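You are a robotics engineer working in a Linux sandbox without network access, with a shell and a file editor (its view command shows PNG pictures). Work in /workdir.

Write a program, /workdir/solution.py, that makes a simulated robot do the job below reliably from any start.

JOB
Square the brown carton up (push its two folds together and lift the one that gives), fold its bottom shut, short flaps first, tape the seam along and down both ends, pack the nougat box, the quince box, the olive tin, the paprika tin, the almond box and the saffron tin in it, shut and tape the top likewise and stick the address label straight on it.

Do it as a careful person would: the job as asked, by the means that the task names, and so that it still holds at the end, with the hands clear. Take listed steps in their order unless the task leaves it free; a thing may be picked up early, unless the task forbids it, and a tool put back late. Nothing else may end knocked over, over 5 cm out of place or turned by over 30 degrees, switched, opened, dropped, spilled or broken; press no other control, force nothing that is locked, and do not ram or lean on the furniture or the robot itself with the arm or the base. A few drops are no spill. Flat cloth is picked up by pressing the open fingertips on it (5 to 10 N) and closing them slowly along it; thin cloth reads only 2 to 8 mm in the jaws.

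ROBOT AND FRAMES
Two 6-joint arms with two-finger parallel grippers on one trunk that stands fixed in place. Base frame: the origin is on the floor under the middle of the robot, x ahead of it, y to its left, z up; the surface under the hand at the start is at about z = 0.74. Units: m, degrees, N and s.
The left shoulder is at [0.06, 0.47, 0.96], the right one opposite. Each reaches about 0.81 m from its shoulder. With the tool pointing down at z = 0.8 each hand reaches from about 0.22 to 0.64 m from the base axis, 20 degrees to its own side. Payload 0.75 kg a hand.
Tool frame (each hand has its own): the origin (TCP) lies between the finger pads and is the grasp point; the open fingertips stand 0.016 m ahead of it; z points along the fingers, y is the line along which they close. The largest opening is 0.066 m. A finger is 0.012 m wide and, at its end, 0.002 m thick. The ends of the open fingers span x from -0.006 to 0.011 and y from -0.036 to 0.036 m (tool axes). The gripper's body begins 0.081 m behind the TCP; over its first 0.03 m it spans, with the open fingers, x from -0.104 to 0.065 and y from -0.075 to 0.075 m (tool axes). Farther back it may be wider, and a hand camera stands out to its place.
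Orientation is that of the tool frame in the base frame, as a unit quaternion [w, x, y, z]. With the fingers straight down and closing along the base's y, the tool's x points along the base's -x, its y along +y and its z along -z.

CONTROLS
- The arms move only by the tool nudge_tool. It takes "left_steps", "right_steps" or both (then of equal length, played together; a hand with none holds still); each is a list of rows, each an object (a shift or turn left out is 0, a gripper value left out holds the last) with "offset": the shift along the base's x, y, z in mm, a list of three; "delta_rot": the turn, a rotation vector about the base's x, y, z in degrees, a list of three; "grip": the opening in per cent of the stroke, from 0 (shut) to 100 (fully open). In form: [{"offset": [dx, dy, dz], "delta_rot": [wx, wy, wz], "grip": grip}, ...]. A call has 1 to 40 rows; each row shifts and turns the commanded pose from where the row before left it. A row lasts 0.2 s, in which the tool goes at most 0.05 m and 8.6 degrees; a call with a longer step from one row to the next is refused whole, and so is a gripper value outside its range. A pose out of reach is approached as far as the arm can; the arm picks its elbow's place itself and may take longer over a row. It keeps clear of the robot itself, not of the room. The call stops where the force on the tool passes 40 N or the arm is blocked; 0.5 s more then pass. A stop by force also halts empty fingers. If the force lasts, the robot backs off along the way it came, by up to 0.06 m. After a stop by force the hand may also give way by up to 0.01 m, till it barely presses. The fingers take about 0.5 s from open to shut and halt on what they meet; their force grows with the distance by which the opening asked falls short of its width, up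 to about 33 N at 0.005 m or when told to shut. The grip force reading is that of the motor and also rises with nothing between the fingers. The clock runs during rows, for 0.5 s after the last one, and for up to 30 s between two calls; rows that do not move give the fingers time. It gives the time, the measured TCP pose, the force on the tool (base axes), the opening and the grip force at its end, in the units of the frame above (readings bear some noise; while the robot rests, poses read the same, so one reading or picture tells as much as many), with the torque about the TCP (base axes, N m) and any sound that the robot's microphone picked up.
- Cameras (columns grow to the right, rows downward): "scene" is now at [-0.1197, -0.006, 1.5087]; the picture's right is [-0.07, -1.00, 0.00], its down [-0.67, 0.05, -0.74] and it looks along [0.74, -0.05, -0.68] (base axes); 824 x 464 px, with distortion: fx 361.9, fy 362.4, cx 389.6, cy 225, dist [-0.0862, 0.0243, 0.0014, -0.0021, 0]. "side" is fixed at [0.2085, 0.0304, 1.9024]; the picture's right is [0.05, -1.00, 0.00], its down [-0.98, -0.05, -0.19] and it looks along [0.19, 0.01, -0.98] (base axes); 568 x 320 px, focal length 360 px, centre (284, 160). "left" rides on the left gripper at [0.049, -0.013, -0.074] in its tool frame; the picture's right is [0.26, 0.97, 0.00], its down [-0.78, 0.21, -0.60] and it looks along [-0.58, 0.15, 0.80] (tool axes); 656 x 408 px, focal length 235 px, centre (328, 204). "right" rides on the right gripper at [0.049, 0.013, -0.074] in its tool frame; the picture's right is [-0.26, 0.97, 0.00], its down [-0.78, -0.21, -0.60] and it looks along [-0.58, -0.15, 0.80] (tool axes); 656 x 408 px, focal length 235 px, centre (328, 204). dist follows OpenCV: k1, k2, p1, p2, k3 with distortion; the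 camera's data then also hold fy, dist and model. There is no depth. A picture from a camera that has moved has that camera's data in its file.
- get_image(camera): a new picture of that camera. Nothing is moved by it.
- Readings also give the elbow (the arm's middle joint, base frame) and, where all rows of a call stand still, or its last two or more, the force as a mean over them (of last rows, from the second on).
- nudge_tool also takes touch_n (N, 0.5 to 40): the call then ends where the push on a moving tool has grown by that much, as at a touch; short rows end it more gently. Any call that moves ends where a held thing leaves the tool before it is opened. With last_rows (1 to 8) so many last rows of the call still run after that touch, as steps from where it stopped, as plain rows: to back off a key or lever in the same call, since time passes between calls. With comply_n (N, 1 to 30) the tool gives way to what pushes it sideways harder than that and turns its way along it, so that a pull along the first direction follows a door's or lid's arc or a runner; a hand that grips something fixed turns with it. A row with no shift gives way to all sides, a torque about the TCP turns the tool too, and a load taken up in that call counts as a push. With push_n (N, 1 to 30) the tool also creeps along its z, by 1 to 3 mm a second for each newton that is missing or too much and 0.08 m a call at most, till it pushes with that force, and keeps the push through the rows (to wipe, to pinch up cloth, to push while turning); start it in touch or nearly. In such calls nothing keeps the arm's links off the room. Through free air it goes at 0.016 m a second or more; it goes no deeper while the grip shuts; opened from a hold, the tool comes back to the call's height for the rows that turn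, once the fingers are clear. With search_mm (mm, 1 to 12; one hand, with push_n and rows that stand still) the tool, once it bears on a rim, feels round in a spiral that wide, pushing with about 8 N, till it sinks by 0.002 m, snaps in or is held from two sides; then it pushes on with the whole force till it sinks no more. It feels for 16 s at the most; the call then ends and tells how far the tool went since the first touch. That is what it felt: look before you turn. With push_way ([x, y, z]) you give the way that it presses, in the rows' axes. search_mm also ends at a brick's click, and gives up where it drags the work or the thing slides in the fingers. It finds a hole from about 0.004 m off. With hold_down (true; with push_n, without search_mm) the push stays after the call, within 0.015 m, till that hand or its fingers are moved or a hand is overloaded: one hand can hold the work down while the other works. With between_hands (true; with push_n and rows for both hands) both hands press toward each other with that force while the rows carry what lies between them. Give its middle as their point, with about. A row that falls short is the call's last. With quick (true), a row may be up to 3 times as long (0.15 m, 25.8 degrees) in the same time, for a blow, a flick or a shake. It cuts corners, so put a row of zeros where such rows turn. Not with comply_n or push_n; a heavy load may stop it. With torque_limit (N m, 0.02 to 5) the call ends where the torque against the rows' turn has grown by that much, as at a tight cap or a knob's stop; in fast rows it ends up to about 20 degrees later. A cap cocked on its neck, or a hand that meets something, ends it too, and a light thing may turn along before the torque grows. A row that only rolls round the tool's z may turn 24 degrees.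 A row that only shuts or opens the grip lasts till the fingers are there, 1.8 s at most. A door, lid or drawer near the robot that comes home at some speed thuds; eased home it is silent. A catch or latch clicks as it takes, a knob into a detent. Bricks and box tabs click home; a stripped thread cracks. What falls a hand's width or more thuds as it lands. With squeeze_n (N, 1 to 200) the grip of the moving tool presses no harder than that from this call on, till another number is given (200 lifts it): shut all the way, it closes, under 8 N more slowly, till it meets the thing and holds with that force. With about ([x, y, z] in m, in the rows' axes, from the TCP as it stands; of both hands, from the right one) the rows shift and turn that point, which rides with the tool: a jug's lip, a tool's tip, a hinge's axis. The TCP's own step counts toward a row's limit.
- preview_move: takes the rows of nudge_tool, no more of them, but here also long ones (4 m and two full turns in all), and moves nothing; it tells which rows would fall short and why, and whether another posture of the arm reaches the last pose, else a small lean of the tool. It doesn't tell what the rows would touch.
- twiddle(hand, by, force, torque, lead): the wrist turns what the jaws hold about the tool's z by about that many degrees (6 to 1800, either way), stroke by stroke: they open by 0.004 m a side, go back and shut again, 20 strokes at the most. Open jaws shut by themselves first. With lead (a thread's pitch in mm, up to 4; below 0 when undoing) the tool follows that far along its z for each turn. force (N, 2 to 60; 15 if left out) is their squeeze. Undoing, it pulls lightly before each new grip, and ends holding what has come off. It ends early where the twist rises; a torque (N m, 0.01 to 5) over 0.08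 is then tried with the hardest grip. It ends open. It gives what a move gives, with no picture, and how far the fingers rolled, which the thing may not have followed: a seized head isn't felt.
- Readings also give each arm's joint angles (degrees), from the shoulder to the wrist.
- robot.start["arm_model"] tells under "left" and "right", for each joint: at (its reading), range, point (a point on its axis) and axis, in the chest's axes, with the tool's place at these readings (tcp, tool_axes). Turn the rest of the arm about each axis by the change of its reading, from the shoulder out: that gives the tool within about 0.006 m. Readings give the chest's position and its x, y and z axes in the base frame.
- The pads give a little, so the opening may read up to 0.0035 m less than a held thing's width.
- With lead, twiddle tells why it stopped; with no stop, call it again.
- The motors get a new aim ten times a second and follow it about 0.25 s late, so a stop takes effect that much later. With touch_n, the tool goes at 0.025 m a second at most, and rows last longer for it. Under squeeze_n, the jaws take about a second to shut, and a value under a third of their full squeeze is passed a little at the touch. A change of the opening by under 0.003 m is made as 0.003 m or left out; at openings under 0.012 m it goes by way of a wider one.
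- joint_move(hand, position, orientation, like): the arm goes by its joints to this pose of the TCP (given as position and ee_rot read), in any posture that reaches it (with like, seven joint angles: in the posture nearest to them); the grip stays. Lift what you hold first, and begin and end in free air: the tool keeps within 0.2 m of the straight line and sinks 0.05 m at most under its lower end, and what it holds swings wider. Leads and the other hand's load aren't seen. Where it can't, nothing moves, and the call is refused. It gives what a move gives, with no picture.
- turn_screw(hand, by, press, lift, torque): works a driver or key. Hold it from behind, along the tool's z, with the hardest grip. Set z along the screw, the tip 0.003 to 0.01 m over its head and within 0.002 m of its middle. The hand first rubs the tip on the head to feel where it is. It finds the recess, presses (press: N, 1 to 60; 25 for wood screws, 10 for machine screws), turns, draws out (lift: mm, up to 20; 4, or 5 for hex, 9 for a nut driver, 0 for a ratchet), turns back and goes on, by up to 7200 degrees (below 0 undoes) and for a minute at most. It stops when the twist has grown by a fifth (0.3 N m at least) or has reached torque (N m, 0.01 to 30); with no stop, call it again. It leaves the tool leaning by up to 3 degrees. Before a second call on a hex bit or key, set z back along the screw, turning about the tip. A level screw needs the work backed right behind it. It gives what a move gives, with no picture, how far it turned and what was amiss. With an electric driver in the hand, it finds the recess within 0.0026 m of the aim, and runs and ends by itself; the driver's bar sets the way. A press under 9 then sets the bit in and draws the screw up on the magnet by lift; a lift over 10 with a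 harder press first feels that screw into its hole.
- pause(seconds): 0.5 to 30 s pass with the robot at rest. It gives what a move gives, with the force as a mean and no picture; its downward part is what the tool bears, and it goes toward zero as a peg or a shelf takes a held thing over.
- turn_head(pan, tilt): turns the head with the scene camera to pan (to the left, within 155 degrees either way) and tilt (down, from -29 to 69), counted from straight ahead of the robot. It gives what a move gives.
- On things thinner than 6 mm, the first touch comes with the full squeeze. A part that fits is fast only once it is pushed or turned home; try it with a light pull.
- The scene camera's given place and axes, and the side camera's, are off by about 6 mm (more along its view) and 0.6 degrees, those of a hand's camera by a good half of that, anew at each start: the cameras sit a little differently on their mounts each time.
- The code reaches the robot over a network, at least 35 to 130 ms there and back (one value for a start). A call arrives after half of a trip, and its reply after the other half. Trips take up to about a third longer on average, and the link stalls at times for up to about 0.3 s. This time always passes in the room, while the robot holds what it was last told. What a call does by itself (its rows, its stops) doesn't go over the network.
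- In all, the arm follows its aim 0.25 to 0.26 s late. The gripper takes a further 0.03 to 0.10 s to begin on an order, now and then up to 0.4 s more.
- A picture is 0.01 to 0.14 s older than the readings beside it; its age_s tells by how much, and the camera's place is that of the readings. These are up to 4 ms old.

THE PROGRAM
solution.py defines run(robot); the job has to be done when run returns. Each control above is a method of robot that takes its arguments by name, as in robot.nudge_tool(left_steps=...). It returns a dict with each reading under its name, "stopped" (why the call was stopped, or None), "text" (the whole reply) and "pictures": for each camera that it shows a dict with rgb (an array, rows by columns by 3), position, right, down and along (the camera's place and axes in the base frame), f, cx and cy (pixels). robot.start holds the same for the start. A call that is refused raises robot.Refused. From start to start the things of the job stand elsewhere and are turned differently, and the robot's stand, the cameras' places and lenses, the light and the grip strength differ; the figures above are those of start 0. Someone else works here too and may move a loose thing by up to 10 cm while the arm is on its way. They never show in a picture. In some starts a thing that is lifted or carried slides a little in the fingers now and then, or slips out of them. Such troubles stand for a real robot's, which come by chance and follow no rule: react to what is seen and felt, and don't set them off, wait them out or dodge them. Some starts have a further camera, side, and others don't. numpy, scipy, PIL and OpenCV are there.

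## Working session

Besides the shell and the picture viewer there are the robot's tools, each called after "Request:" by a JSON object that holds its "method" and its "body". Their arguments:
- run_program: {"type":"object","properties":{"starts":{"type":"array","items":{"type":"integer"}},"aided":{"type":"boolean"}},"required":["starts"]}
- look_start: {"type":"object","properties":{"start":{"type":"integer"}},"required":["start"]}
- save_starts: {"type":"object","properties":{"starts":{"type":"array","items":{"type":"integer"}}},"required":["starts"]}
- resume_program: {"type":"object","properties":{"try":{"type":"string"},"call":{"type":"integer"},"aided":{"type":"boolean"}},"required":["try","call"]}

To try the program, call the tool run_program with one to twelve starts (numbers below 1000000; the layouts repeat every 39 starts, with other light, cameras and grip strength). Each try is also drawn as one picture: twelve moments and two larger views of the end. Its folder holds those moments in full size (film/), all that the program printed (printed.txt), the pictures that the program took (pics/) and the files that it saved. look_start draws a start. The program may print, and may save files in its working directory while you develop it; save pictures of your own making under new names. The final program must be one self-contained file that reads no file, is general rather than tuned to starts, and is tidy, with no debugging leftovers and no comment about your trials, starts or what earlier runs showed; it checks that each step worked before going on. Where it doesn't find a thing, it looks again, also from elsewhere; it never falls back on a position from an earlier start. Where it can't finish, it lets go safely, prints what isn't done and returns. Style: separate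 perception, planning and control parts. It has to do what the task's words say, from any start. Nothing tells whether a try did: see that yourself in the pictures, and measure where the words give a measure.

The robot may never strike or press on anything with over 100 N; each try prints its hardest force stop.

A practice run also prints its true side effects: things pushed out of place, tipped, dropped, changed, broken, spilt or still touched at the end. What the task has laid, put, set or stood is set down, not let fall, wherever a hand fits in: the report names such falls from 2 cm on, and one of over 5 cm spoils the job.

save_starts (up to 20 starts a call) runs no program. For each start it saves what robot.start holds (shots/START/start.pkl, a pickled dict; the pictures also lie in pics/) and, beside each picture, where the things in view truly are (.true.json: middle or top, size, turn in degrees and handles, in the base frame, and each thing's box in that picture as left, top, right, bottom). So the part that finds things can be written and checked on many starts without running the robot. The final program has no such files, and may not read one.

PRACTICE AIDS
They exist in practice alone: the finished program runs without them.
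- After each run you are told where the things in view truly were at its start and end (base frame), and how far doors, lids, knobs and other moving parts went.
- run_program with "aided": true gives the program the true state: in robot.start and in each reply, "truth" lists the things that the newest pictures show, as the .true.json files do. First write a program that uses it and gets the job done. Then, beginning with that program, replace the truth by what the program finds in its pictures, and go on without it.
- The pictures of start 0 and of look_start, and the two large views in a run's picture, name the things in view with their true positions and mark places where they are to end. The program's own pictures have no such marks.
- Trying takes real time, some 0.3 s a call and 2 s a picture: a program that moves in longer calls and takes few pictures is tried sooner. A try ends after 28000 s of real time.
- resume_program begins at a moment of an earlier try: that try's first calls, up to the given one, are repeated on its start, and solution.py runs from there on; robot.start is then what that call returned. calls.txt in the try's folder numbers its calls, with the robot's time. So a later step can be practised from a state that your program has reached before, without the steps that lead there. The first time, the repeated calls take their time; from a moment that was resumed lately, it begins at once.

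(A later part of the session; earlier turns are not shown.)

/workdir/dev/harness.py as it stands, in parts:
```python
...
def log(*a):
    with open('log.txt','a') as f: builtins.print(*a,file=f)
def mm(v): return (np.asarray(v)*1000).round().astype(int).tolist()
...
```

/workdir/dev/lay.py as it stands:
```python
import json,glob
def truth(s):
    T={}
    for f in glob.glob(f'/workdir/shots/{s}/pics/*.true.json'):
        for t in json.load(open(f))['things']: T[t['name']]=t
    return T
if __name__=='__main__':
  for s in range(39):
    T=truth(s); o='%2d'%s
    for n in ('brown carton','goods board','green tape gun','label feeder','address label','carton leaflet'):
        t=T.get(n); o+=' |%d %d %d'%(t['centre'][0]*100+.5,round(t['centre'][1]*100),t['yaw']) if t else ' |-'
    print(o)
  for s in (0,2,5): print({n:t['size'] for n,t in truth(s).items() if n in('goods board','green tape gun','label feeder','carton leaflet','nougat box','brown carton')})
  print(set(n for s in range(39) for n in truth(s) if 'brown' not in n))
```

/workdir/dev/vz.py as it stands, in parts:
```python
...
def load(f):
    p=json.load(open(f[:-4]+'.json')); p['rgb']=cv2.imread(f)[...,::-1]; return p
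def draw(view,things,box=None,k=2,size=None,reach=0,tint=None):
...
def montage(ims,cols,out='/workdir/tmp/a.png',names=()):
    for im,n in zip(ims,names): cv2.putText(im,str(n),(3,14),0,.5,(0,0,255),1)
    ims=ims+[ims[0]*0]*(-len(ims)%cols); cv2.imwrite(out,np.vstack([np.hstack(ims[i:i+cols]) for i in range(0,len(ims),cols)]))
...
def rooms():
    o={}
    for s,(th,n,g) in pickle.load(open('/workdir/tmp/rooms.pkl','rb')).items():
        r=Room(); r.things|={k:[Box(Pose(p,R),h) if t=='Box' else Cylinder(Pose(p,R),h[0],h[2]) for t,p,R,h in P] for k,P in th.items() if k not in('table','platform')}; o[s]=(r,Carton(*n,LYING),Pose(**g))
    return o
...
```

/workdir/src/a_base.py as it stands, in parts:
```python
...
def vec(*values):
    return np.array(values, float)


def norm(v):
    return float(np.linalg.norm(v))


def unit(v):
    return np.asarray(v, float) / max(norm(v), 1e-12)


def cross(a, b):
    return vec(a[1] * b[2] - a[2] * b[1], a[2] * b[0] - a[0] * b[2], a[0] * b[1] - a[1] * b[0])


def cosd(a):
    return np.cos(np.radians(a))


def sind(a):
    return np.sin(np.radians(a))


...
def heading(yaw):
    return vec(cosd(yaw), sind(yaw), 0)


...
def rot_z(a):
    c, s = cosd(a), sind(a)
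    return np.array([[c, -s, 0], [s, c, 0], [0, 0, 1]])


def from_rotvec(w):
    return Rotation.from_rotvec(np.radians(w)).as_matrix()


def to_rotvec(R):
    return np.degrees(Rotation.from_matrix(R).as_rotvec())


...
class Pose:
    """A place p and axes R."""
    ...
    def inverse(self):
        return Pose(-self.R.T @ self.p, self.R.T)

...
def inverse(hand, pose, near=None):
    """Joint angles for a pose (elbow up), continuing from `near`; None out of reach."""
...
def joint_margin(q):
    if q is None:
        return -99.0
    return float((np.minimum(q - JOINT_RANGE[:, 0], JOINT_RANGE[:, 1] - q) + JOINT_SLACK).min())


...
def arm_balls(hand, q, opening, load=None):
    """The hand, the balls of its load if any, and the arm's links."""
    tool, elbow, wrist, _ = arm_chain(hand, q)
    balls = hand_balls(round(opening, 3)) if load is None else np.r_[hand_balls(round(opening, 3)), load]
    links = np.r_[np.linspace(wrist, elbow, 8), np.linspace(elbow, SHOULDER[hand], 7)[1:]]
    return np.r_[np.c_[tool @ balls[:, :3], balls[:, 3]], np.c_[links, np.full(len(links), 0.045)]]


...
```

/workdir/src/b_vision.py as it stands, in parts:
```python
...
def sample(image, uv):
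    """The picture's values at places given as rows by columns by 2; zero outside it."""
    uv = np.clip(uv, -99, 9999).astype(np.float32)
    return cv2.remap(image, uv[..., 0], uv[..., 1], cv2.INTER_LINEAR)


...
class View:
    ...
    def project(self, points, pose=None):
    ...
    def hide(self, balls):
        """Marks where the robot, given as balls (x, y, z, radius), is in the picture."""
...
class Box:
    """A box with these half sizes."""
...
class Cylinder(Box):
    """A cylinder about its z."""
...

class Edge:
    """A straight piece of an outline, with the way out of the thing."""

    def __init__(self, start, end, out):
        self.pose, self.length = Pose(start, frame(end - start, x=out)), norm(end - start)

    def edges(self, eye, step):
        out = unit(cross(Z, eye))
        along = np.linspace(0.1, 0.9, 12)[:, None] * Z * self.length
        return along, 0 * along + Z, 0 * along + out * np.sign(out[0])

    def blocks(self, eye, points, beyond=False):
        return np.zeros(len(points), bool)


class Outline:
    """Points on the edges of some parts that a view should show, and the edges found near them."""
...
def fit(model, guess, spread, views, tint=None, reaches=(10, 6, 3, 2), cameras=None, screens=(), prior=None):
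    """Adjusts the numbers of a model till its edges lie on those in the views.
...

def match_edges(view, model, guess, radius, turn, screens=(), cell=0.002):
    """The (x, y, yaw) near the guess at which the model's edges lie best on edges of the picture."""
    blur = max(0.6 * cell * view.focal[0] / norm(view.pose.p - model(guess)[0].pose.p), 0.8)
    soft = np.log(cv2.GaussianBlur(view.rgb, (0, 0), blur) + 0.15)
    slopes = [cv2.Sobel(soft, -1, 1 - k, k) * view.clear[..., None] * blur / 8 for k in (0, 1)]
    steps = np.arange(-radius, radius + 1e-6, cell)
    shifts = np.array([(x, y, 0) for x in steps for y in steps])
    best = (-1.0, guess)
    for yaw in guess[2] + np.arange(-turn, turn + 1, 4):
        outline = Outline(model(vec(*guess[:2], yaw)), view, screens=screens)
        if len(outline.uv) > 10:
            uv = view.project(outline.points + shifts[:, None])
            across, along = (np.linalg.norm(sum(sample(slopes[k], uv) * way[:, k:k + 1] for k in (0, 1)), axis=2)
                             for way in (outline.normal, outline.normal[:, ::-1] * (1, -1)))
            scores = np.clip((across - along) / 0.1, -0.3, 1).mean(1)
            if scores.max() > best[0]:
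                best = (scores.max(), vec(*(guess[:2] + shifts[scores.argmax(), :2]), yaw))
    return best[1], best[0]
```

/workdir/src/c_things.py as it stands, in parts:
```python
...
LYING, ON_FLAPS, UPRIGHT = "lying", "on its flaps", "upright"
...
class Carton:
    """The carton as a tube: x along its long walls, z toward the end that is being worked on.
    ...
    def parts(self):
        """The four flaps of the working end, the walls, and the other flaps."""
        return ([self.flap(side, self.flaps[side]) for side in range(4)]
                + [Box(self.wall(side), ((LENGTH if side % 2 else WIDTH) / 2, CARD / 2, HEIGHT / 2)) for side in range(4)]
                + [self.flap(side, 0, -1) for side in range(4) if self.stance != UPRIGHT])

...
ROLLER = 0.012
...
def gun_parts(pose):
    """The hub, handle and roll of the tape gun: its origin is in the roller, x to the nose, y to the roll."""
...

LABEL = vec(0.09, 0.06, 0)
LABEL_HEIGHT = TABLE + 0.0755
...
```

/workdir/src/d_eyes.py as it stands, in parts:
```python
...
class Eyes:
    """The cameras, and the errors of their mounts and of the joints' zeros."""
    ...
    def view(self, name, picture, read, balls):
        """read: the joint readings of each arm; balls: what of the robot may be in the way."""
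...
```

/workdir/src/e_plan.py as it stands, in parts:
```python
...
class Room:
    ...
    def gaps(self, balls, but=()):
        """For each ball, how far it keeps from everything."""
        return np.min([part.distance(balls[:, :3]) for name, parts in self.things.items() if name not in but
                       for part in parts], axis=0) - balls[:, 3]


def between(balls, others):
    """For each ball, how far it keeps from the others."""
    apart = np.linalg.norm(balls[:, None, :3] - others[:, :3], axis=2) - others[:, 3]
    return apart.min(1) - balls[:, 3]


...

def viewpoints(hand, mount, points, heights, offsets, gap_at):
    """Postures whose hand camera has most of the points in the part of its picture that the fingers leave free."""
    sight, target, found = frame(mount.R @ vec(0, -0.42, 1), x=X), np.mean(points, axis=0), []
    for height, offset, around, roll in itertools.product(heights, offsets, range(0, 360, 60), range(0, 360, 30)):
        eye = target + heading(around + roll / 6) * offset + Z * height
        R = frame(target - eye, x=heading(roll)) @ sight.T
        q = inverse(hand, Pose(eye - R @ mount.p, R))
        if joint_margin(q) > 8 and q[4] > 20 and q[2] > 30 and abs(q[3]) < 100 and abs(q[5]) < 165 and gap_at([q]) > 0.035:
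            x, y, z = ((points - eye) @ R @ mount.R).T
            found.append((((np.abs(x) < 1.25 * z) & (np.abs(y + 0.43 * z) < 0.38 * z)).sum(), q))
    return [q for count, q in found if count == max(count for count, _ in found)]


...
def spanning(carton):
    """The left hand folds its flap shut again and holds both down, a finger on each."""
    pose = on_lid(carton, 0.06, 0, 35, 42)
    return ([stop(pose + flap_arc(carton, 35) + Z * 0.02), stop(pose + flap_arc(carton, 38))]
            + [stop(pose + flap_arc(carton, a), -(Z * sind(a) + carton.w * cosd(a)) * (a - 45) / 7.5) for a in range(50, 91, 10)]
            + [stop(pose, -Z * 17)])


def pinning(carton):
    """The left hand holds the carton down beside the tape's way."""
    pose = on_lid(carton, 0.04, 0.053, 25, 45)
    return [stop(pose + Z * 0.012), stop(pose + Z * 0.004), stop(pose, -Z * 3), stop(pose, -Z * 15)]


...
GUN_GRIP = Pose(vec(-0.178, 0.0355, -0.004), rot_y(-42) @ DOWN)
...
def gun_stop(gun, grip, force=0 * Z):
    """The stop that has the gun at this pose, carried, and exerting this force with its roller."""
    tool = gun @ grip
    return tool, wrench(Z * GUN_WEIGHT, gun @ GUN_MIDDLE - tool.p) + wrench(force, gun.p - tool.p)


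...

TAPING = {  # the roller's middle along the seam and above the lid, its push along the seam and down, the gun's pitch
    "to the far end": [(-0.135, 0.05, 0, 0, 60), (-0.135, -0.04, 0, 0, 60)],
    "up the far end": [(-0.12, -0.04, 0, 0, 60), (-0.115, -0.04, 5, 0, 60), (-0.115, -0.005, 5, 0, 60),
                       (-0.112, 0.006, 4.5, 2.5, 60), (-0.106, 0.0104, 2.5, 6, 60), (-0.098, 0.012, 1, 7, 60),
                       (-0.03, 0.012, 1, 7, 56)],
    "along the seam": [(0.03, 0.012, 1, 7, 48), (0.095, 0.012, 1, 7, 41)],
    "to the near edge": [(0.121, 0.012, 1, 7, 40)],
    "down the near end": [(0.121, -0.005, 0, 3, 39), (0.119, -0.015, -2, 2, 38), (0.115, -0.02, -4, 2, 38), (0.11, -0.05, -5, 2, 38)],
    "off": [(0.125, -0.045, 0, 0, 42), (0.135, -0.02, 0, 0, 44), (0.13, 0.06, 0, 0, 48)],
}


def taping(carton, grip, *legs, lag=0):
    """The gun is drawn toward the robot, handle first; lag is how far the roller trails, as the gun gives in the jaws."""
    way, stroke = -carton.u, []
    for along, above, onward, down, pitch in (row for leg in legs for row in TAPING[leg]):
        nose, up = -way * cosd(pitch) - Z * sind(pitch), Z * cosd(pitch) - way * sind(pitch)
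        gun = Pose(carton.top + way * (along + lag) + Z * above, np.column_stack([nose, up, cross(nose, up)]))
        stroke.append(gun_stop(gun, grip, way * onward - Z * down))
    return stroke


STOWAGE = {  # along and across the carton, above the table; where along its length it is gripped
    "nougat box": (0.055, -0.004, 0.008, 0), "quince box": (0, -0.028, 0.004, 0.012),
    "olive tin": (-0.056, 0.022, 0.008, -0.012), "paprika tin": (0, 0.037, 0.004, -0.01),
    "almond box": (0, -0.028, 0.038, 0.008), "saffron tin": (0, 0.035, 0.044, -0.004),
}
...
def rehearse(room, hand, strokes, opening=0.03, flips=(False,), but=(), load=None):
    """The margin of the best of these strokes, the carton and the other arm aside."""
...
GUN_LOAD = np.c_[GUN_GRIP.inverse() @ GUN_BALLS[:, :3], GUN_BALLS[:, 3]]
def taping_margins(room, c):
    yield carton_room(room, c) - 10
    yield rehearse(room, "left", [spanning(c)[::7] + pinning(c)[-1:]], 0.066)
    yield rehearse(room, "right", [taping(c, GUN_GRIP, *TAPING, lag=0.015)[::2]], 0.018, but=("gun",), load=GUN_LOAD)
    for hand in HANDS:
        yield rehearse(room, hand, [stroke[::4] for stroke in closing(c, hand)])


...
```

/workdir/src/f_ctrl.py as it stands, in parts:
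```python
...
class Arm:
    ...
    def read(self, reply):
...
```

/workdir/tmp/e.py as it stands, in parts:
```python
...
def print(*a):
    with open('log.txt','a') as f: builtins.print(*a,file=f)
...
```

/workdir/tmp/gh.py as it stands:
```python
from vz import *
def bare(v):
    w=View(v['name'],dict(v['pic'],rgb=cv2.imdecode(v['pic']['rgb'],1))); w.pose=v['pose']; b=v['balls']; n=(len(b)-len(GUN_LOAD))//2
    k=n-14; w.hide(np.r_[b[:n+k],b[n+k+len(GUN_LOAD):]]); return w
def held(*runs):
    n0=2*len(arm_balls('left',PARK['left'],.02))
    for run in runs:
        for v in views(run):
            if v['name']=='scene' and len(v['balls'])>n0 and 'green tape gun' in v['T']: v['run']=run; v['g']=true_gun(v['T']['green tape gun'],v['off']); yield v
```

View /workdir/tmp/a.png

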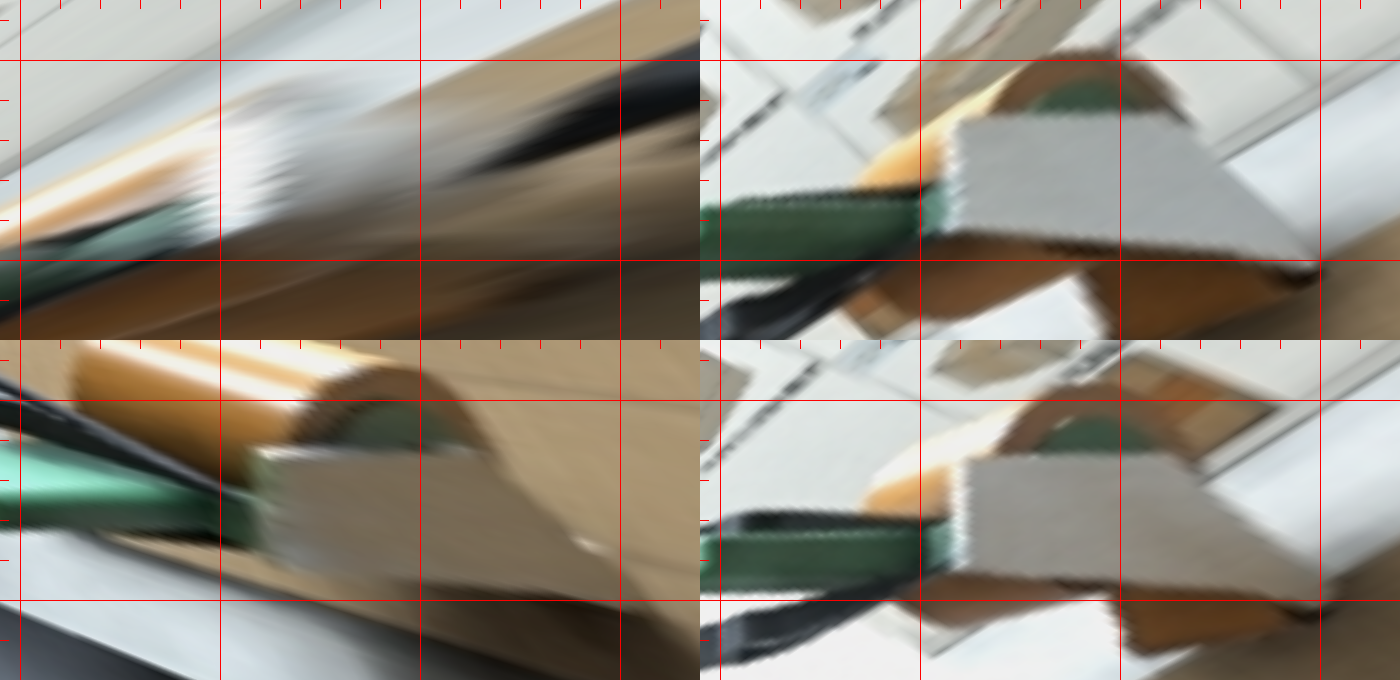

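```bash
cd /workdir && export PYTHONPATH=dev:$PYTHONPATH OMP_NUM_THREADS=1; python3 - <<'E'
p='src/b_vision.py'; s=open(p).read()
s=s.replace('''class Edge:
''','''class Sheet:
    """A flat convex polygon, given anticlockwise in its own x and y."""

    def __init__(self, pose, polygon):
        self.pose, self.starts = pose, np.c_[polygon, np.zeros(len(polygon))]
        self.sides = np.roll(self.starts, -1, 0) - self.starts

    def edges(self, eye, step):
        found = []
        for start, side in zip(self.starts, self.sides):
            out = unit(cross(side, start - eye))
            found += [np.r_[start + unit(side) * length, unit(side), out * np.sign(out @ cross(side, Z))]
                      for length in np.arange(step / 2, norm(side), step)]
        return np.split(np.array(found), 3, axis=1)

    def blocks(self, eye, points, beyond=False):
        start, way = (eye - self.pose.p) @ self.pose.R, (points - eye) @ self.pose.R + 1e-12
        part = -start[2] / way[:, 2]
        inside = np.cross(self.sides, (start + way * part[:, None])[:, None] - self.starts)[..., 2].min(1) > 0
        return inside & (beyond | (part < 1))


class Edge:
''')
a=s.index("def match_edges(")
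s=s[:a]+'''def edge_gauge(view, blur):
    """A function that tells how well an outline lies on edges of the picture, for each set of places of its points."""
    soft = np.log(cv2.GaussianBlur(view.rgb, (0, 0), blur) + 0.15)
    slopes = [cv2.Sobel(soft, -1, 1 - k, k) * view.clear[..., None] * blur / 8 for k in (0, 1)]

    def gauge(outline, places):
        uv = view.project(places)
        across, along = (np.linalg.norm(sum(sample(slopes[k], uv) * way[:, k:k + 1] for k in (0, 1)), axis=2)
                         for way in (outline.normal, outline.normal[:, ::-1] * (1, -1)))
        return np.clip((across - along) / 0.1, -0.3, 1).mean(1)
    return gauge


def match_edges(view, model, guess, radius, turn, screens=(), cell=0.002):
    """The (x, y, yaw) near the guess at which the model's edges lie best on edges of the picture."""
    gauge = edge_gauge(view, max(0.6 * cell * view.focal[0] / norm(view.pose.p - model(guess)[0].pose.p), 0.8))
    steps = np.arange(-radius, radius + 1e-6, cell)
    shifts = np.array([(x, y, 0) for x in steps for y in steps])
    best = (-1.0, guess)
    for yaw in guess[2] + np.arange(-turn, turn + 1, 4):
        outline = Outline(model(vec(*guess[:2], yaw)), view, screens=screens)
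        if len(outline.uv) > 10:
            scores = gauge(outline, outline.points + shifts[:, None])
            if scores.max() > best[0]:
                best = (scores.max(), vec(*(guess[:2] + shifts[scores.argmax(), :2]), yaw))
    return best[1], best[0]
'''
open(p,'w').write(s)
p='src/c_things.py'; s=open(p).read()
s=s.replace('''LABEL = vec(0.09''','''GUN_PLATE = [(-0.181, 0.0155), (0.003, -0.005), (0.005, 0.008), (-0.07, 0.073), (-0.181, 0.073)]


def find_held_gun(gun, held_at, view, screens):
    """The gun, which may have slid and twisted about this point of its handle, and how sure that is."""
    def slid(x):
        return gun @ Pose(held_at + x[:3], from_rotvec(x[3:])) @ Pose(-held_at, np.eye(3))

    def model(x):
        pose = slid(x)
        return gun_parts(pose) + [Sheet(pose - pose.R[:, 2] * 0.028, GUN_PLATE), Cylinder(pose, ROLLER, 0.025)]

    gauge, outline = edge_gauge(view, 1.0), Outline(model(np.zeros(6)), view, screens=screens)
    if len(outline.uv) < 30:
        return gun, 0
    slips = np.array([(slide, 0, rise, -lever * skew, twist, lever) for slide in np.arange(-0.008, 0.017, 0.004) for rise in (-0.003, 0.002)
                      for twist in np.arange(-9, 9.1, 1.5) for lever in np.arange(-6, 8.1, 2) for skew in (0, 1)])
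    points = gun.inverse() @ outline.points
    scores = gauge(outline, np.array([slid(x) @ points for x in slips]))
    x, _ = fit(model, slips[scores.argmax()], (0.004, 0.002, 0.002, 1.5, 1.5, 1.5), [view], None, (3, 2, 2), screens=screens)
    return slid(x), scores.max()


LABEL = vec(0.09''')
open(p,'w').write(s)
E
cat > tmp/gh2.py <<'E'
import sys; sys.path.insert(0,'tmp')
from gh import *
ims=[];E=[]
for v in held(*sys.argv[1:]):
    w=bare(v); g=v['tools']['right']@GUN_GRIP.inverse(); t0=time.time()
    e,sc=find_held_gun(g,GUN_GRIP.p,w,v['carton'].parts()); d=e.p-v['g'].p; u=unit(v['g'].R[:,0]*(1,1,0))
    E.append([-d@u,d@cross(Z,u),d[2]]); bad=norm(d)>.007
    print(v['run'][:3],v['n'],mm(E[-1]),to_rotvec(v['g'].R.T@e.R).round(),'%.2f'%sc,'!'*bad,end=' | ')
    if bad: ims.append(draw(w,[gun_parts(e)+[Sheet(e-e.R[:,2]*.028,GUN_PLATE),Cylinder(e,.012,.025)]],size=(300,300)))
print(mm(np.median(E,0)),mm(np.std(E,0)),time.time()-t0)
if ims: montage(ims[:15],5)
E
python3 tmp/gh2.py 073_start17 073_start3 074_start17 075_start17
```

```text
073 174 [-8, -5, -1] [ 2. -2.  2.] 0.70 ! | 073 183 [-5, -4, 0] [ 2. -2.  2.] 0.56  | 073 186 [0, -2, -3] [ 2. -2. -0.] 0.73  | 073 190 [8, -6, -12] [ 2. -2. -4.] 0.50 ! | 073 161 [0, 1, 4] [ 1. -1.  1.] 0.61  | 073 170 [-2, -3, 3] [ 1. -1.  1.] 0.72  | 073 173 [-1, -3, -2] [ 1. -1.  1.] 0.73  | 073 177 [8, 10, -18] [10.  1. -4.] 0.49 ! | 074 178 [-13, -5, 3] [ 0. -2.  4.] 0.69 ! | 074 182 [-3, -7, 6] [-1. -3.  2.] 0.52 ! | 074 186 [-1, 0, 4] [-0. -1.  2.] 0.69  | 074 188 [0, -1, 3] [-1. -1.  1.] 0.64  | 074 190 [2, 1, 4] [-1. -0.  1.] 0.65  | 074 192 [-4, 2, 12] [-3. -0.  3.] 0.61 ! | 074 194 [1, -1, 4] [ 0. -1.  1.] 0.64  | 074 196 [2, -1, 6] [-1. -1.  1.] 0.60  | 074 198 [2, -3, 6] [-2. -2.  1.] 0.55 ! | 075 74 [-5, -2, -1]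 [-0. -1.  2.] 0.62  | 075 79 [-11, -4, -4] [ 1. -1.  3.] 0.55 ! | 075 81 [-13, -2, -3] [ 2. -1.  3.] 0.57 ! | 075 87 [-6, -2, 2] [ 1. -1.  2.] 0.57  | 075 89 [-13, 0, -1] [ 3. -2.  4.] 0.56 ! | 075 95 [-4, 0, 4] [-0. -1.  2.] 0.58  | 075 97 [-3, 2, 7] [1. 0. 2.] 0.52 ! | 075 103 [-4, 1, 0] [ 2. -0.  1.] 0.62  | 075 105 [-3, -2, 1] [ 0. -0.  1.] 0.63  | 075 110 [-24, -2, 3] [ 1. -3.  7.] 0.49 ! | 075 112 [-2, -1, 2] [ 2. -1.  1.] 0.51  | 075 115 [-6, -13, -7] [ 1. -3.  3.] 0.66 ! | 075 117 [3, 7, 6] [ 2.  1. -1.] 0.69 ! | 075 123 [-4, -3, -3] [-1. -1.  2.] 0.74  | 075 125 [-6, -3, -5] [-0. -1.  2.] 0.70 ! | 075 130 [0, -2, 6] [-1. -1.  2.] 0.67  | 075 132 [-1, -1, 2] [ 1. -1.  1.] 0.71  | 075 138 [-5, -3, -2] [ 1. -1.  2.] 0.65  | 075 140 [-11, -10, -7] [ 1. -4.  4.] 0.63 ! | 075 146 [3, 2, 6] [ 1. -1.  1.] 0.70 ! | 075 148 [2, 3, 4] [1. 0. 1.] 0.68  | 075 150 [2, 2, 3] [-0.  0.  1.] 0.73  | 075 156 [2, 5, 8] [ 2. -1.  1.] 0.74 ! | 075 158 [-5, -2, -3] [ 0. -1.  2.] 0.68  | 075 160 [3, 4, 6] [ 1. -1.  1.] 0.73 ! | 075 168 [11, -6, -2] [ 2.  0. -2.] 0.81 ! | [-2, -2, 2] [6, 4, 5] 0.09875059127807617
```

View /workdir/tmp/a.png

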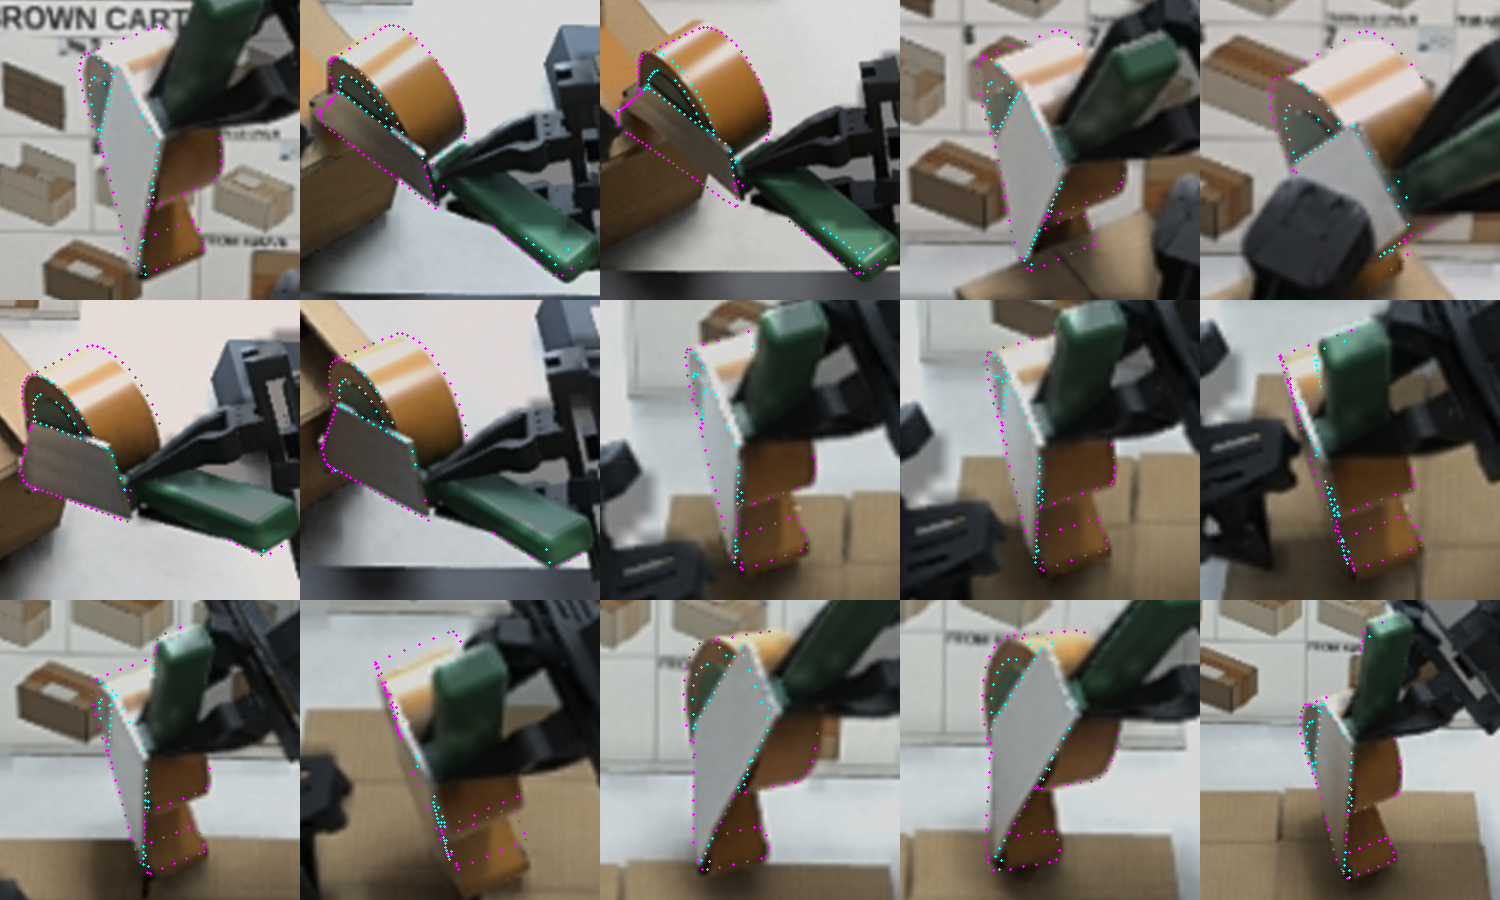

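```bash
cd /workdir && export PYTHONPATH=dev:$PYTHONPATH OMP_NUM_THREADS=1; python3 - <<'E'
p='src/c_things.py'; s=open(p).read()
s=s.replace('''def find_held_gun(gun''','''def held_gun_parts(pose):
    """From aside, the side plate, the roller and the tape that leads to it show too."""
    return gun_parts(pose) + [Sheet(pose - pose.R[:, 2] * 0.028, GUN_PLATE), Cylinder(pose, ROLLER, 0.025),
                              Box(pose @ Pose(vec(-0.033, 0.04, 0), rot_z(-63.6)), (0.05, 0, 0.025))]


def find_held_gun(gun''').replace('''        pose = slid(x)
        return gun_parts(pose) + [Sheet(pose - pose.R[:, 2] * 0.028, GUN_PLATE), Cylinder(pose, ROLLER, 0.025)]
''','''        return held_gun_parts(slid(x))
''')
open(p,'w').write(s)
p='tmp/gh.py'; s=open(p).read(); s=s.replace("w.hide(np.r_[b[:n+k],b[n+k+len(GUN_LOAD):]])","w.hide(b[:n])"); open(p,'w').write(s)
p='tmp/gh2.py'; s=open(p).read(); s=s.replace("gun_parts(e)+[Sheet(e-e.R[:,2]*.028,GUN_PLATE),Cylinder(e,.012,.025)]","held_gun_parts(e)"); open(p,'w').write(s)
E
python3 - <<'E'
import sys; sys.path.insert(0,'tmp')
from gh import *
H=list(held('073_start17','073_start3','074_start17','075_start17')); ims=[]
for i in (0,4,6,8,13,18,22,29,32,35): v=H[i]; ims.append(draw(bare(v),[held_gun_parts(v['g'])],size=(320,420)))
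montage(ims,5)
E
python3 tmp/gh2.py 073_start17 073_start3 074_start17 075_start17 > tmp/o.txt; tail -c 2600 tmp/o.txt;  python3 - <<'E'
import sys; sys.path.insert(0,'tmp')
from gh import *
H=list(held('073_start17','073_start3','074_start17','075_start17')); ims=[]
for i in (0,4,6,8,13,18,22,29,32,35): v=H[i]; ims.append(draw(bare(v),[held_gun_parts(v['g'])],size=(320,420)))
montage(ims,5)
E
```

```text
073 174 [1, 0, 3] [ 1. -0.  1.] 0.63  | 073 183 [-1, 0, 2] [ 2. -1.  1.] 0.55  | 073 186 [1, 0, -1] [ 2. -1.  0.] 0.71  | 073 190 [11, -4, -7] [ 2. -2. -4.] 0.52 ! | 073 161 [-1, 3, 2] [1. 1. 1.] 0.57  | 073 170 [1, 0, 4] [ 2. -0.  2.] 0.63  | 073 173 [0, -2, 0] [ 1. -0.  1.] 0.72  | 073 177 [13, -8, -9] [ 2. -2. -4.] 0.50 ! | 074 178 [-3, 0, 7] [ 0. -0.  2.] 0.62 ! | 074 182 [-6, -10, 5] [-2. -4.  2.] 0.51 ! | 074 186 [0, -1, 3] [-0. -1.  1.] 0.70  | 074 188 [2, -1, 1] [ 1. -1.  0.] 0.64  | 074 190 [2, 0, -1] [ 1. -1. -0.] 0.67  | 074 192 [-3, 5, 7] [-1.  0.  2.] 0.59 ! | 074 194 [2, -1, 4] [ 1. -1.  1.] 0.64  | 074 196 [3, -2, 5] [-1. -1.  0.] 0.61  | 074 198 [2, -2, 6] [-1. -2.  1.] 0.56  | 075 74 [-6, -1, -3] [-0. -0.  1.] 0.61  | 075 79 [-4, 0, 1] [1. 0. 1.] 0.55  | 075 81 [-5, 1, 4] [2. 0. 2.] 0.58  | 075 87 [-4, -1, 3] [ 1. -1.  2.] 0.55  | 075 89 [-3, 0, 1] [ 2. -1.  1.] 0.56  | 075 95 [-2, 1, 4] [-0.  0.  1.] 0.59  | 075 97 [-8, 0, -2] [ 1. -1.  2.] 0.57 ! | 075 103 [-3, 1, 1] [2. 0. 1.] 0.62  | 075 105 [-2, -1, 1] [ 1. -0.  1.] 0.62  | 075 110 [-12, 0, 18] [ 1. -2.  5.] 0.51 ! | 075 112 [-1, -2, 2] [ 2. -1.  0.] 0.53  | 075 115 [-2, -4, -1] [ 1. -1.  1.] 0.61  | 075 117 [-1, 0, 0] [1. 0. 1.] 0.65  | 075 123 [-3, -3, -2] [-1. -1.  2.] 0.72  | 075 125 [-4, -2, -2] [-0. -1.  2.] 0.68  | 075 130 [0, -1, 2] [ 0. -1.  1.] 0.64  | 075 132 [-1, 0, 3] [ 1. -1.  1.] 0.66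  | 075 138 [-1, 1, 1] [ 1. -0.  1.] 0.54  | 075 140 [0, 1, 0] [1. 0. 1.] 0.57  | 075 146 [3, 2, 6] [ 2. -1.  1.] 0.64 ! | 075 148 [4, 3, 6] [ 1. -1.  0.] 0.61 ! | 075 150 [3, 2, 5] [ 0. -1.  1.] 0.63  | 075 156 [-2, 3, 1] [ 3. -0.  1.] 0.62  | 075 158 [-2, 0, -1] [ 0. -0.  1.] 0.61  | 075 160 [-2, 1, -2] [ 1. -1.  1.] 0.63  | 075 168 [21, -20, -9] [ 6.  2. -6.] 0.67 ! | [-1, 0, 1] [5, 4, 5] 0.10718059539794922
```

View /workdir/tmp/a.png

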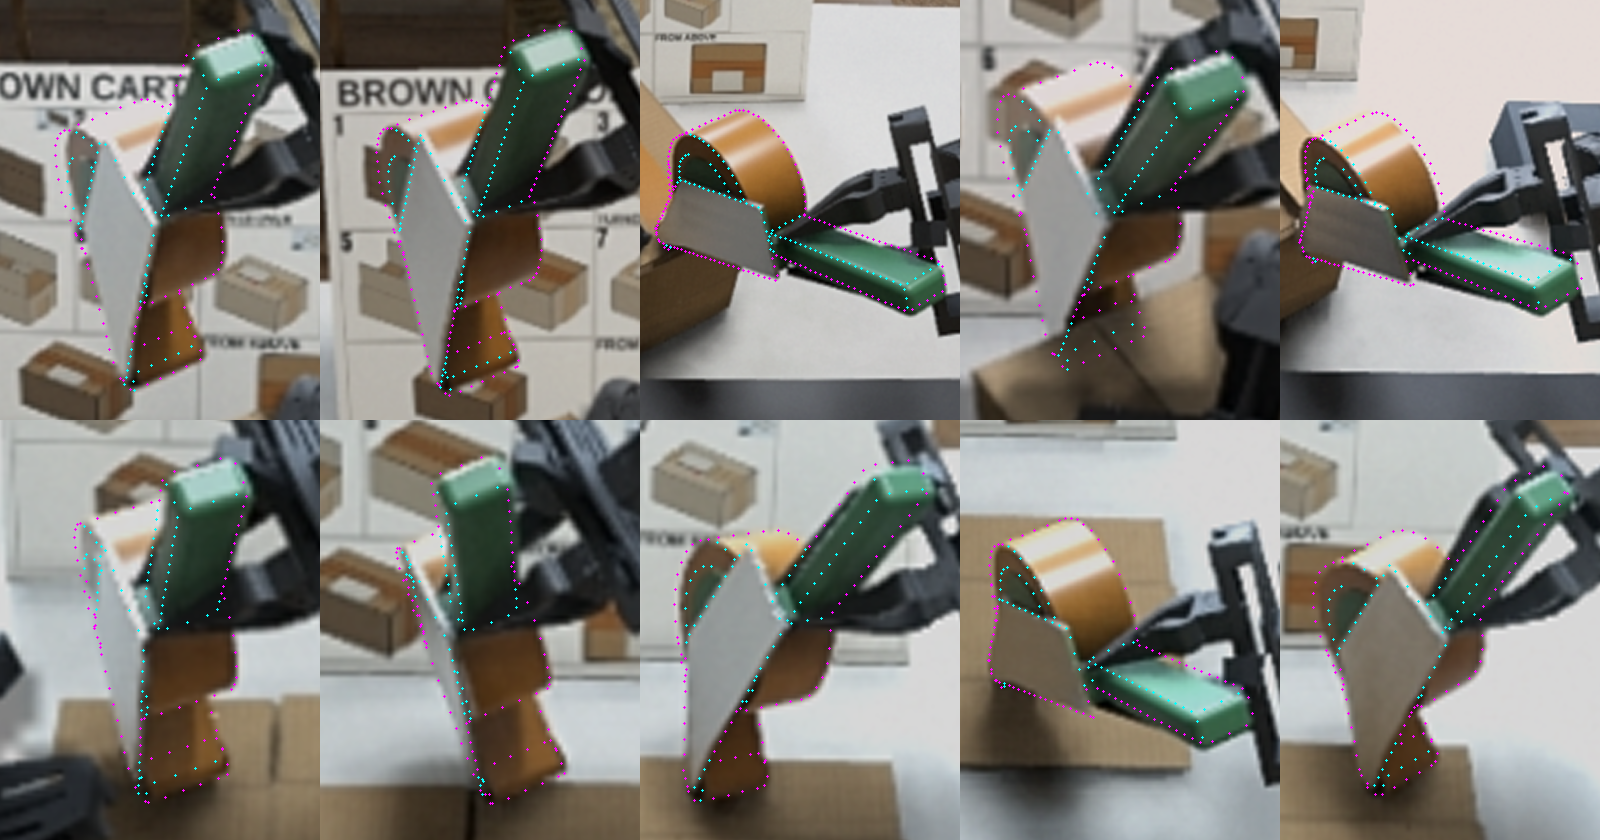

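```bash
cd /workdir && export PYTHONPATH=dev:$PYTHONPATH OMP_NUM_THREADS=1; python3 - <<'E'
p='src/e_plan.py'; s=open(p).read()
a=s.index("TAPING = {"); b=s.index("STOWAGE = {")
s=s[:a]+'''TAPING = {  # the roller's middle along the seam and above the lid, its push along the seam and down, the gun's pitch
    "over the far end": [(-0.14, 0.04, 0, 0, 78)],
    "to the far end": [(-0.14, 0.02, 0, 0, 78), (-0.135, -0.045, 0, 0, 78)],
    "up the far end": [(-0.121, -0.045, 0, 0, 78), (-0.12, -0.045, 3.5, 0, 78), (-0.12, -0.005, 3.5, 0, 78),
                       (-0.1184, 0.006, 3, 2, 78), (-0.114, 0.0104, 2, 3.5, 78), (-0.108, 0.012, 1, 4.5, 78),
                       (-0.095, 0.012, 1, 4.5, 77)],
    "to the middle": [(-0.03, 0.012, 1, 4.5, 68)],
    "past the middle": [(0.04, 0.012, 1, 4.5, 56)],
    "to the near edge": [(0.09, 0.012, 1, 4, 46)],
    "round the near edge": [(0.112, 0.012, 1, 4, 43), (0.122, 0.007, 1, 2.5, 42), (0.126, -0.003, 0, 1.5, 42), (0.124, -0.012, 0, 1, 42)],
    "down the near end": [(0.121, -0.014, -3.5, 1, 42), (0.12, -0.052, -3.5, 1, 42)],
    "off": [(0.135, -0.05, 0, 0, 43), (0.145, -0.02, 0, 0, 44), (0.14, 0.06, 0, 0, 48)],
}


def taping(carton, grip, *legs):
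    """The gun is drawn toward the robot, handle first."""
    way, stroke = -carton.u, []
    for along, above, onward, down, pitch in (row for leg in legs for row in TAPING[leg]):
        nose, up = -way * cosd(pitch) - Z * sind(pitch), Z * cosd(pitch) - way * sind(pitch)
        gun = Pose(carton.top + way * along + Z * above, np.column_stack([nose, up, cross(nose, up)]))
        stroke.append(gun_stop(gun, grip, way * onward - Z * down))
    return stroke


'''+s[b:]
s=s.replace("[taping(c, GUN_GRIP, *TAPING, lag=0.015)[::2]]","[taping(c, GUN_GRIP, *TAPING)[::2]]")
s=s.replace("def viewpoints(hand, mount, points, heights, offsets, gap_at):","def viewpoints(hand, mount, points, heights, offsets, gap_at, aside=0):").replace("eye = target + heading(around","eye = target + aside + heading(around")
open(p,'w').write(s)
E
python3 - <<'E'
from vz import *
R=rooms(); r=R[17][0]
for st in (ON_FLAPS,UPRIGHT):
  for n in ((.375,-.03,32),(.385,0,25),(.4,-.06,39),(.37,-.1,32)):
    c=Carton(*n,90,st); S=taping(c,GUN_GRIP,*TAPING); q=inverse('right',S[0][0]); M=[]
    for p,_ in S:
        q=inverse('right',p,q); M.append(round(min(joint_margin(q),abs(q[4])-10,q[2]-30)) if q is not None else -99)
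        if q is None: break
    L=arm_balls('left',inverse('left',spanning(c)[-1][0]),.066); P=arm_balls('left',inverse('left',pinning(c)[-1][0]),.012)
    G=[round(1000*between(arm_balls('right',inverse('right',p),.02,GUN_LOAD),L if i<11 else P).min()) for i,(p,_) in enumerate(S) if inverse('right',p) is not None]
    print(st,n,M,G,round(rehearse(r,'right',[S],.018,but=('gun',),load=GUN_LOAD)))
    r.things['carton']=c.parts(); gap=lambda Q:r.gaps(np.concatenate([arm_balls('left',q,.012) for q in Q])).min()
    m=Eyes(pickle.load(open('shots/0/start.pkl','rb'))).mounts['left']
    print('  far views',[len(viewpoints('left',m,(c.top+c.u*.109-Z*.025)[None],(h,h+.05),(.02,.05),gap,c.u*.1+c.w*.05)) for h in (.1,.15)])
E
```

```text
on its flaps (0.375, -0.03, 32) [-99] [9, -17, 11, 20, 22, 21, 18, 17, 20, 24, 25, 42] -99
  far views [42, 59]
on its flaps (0.385, 0, 25) [-99] [9, -17, 11, 20, 22, 21, 18, 17, 20, 24, 25, 42] -99
  far views [22, 34]
on its flaps (0.4, -0.06, 39) [-99] [9, -17, 11, 20, 22, 21, 18, 17, 20, 24, 25, 42] -99
  far views [42, 57]
on its flaps (0.37, -0.1, 32) [-99] [94, 92, 91, 105, 92, 9, -17, 11, 20, 22, 21, 18, 17, 20, 24, 25, 42] -99
  far views [25, 37]
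upright (0.375, -0.03, 32) [-99] [92, 9, -17, 11, 20, 22, 21, 18, 17, 20, 24, 25, 42] -99
  far views [37, 74]
upright (0.385, 0, 25) [-99] [9, -17, 11, 20, 22, 21, 18, 17, 20, 24, 25, 42] -99
  far views [19, 44]
upright (0.4, -0.06, 39) [-99] [9, -17, 11, 20, 22, 21, 18, 17, 20, 24, 25, 42] -99
  far views [38, 72]
upright (0.37, -0.1, 32) [-99] [103, 92, 91, 107, 111, 111, 105, 92, 9, -17, 11, 20, 22, 21, 18, 17, 20, 24, 25, 42] -99
  far views [24, 48]
```

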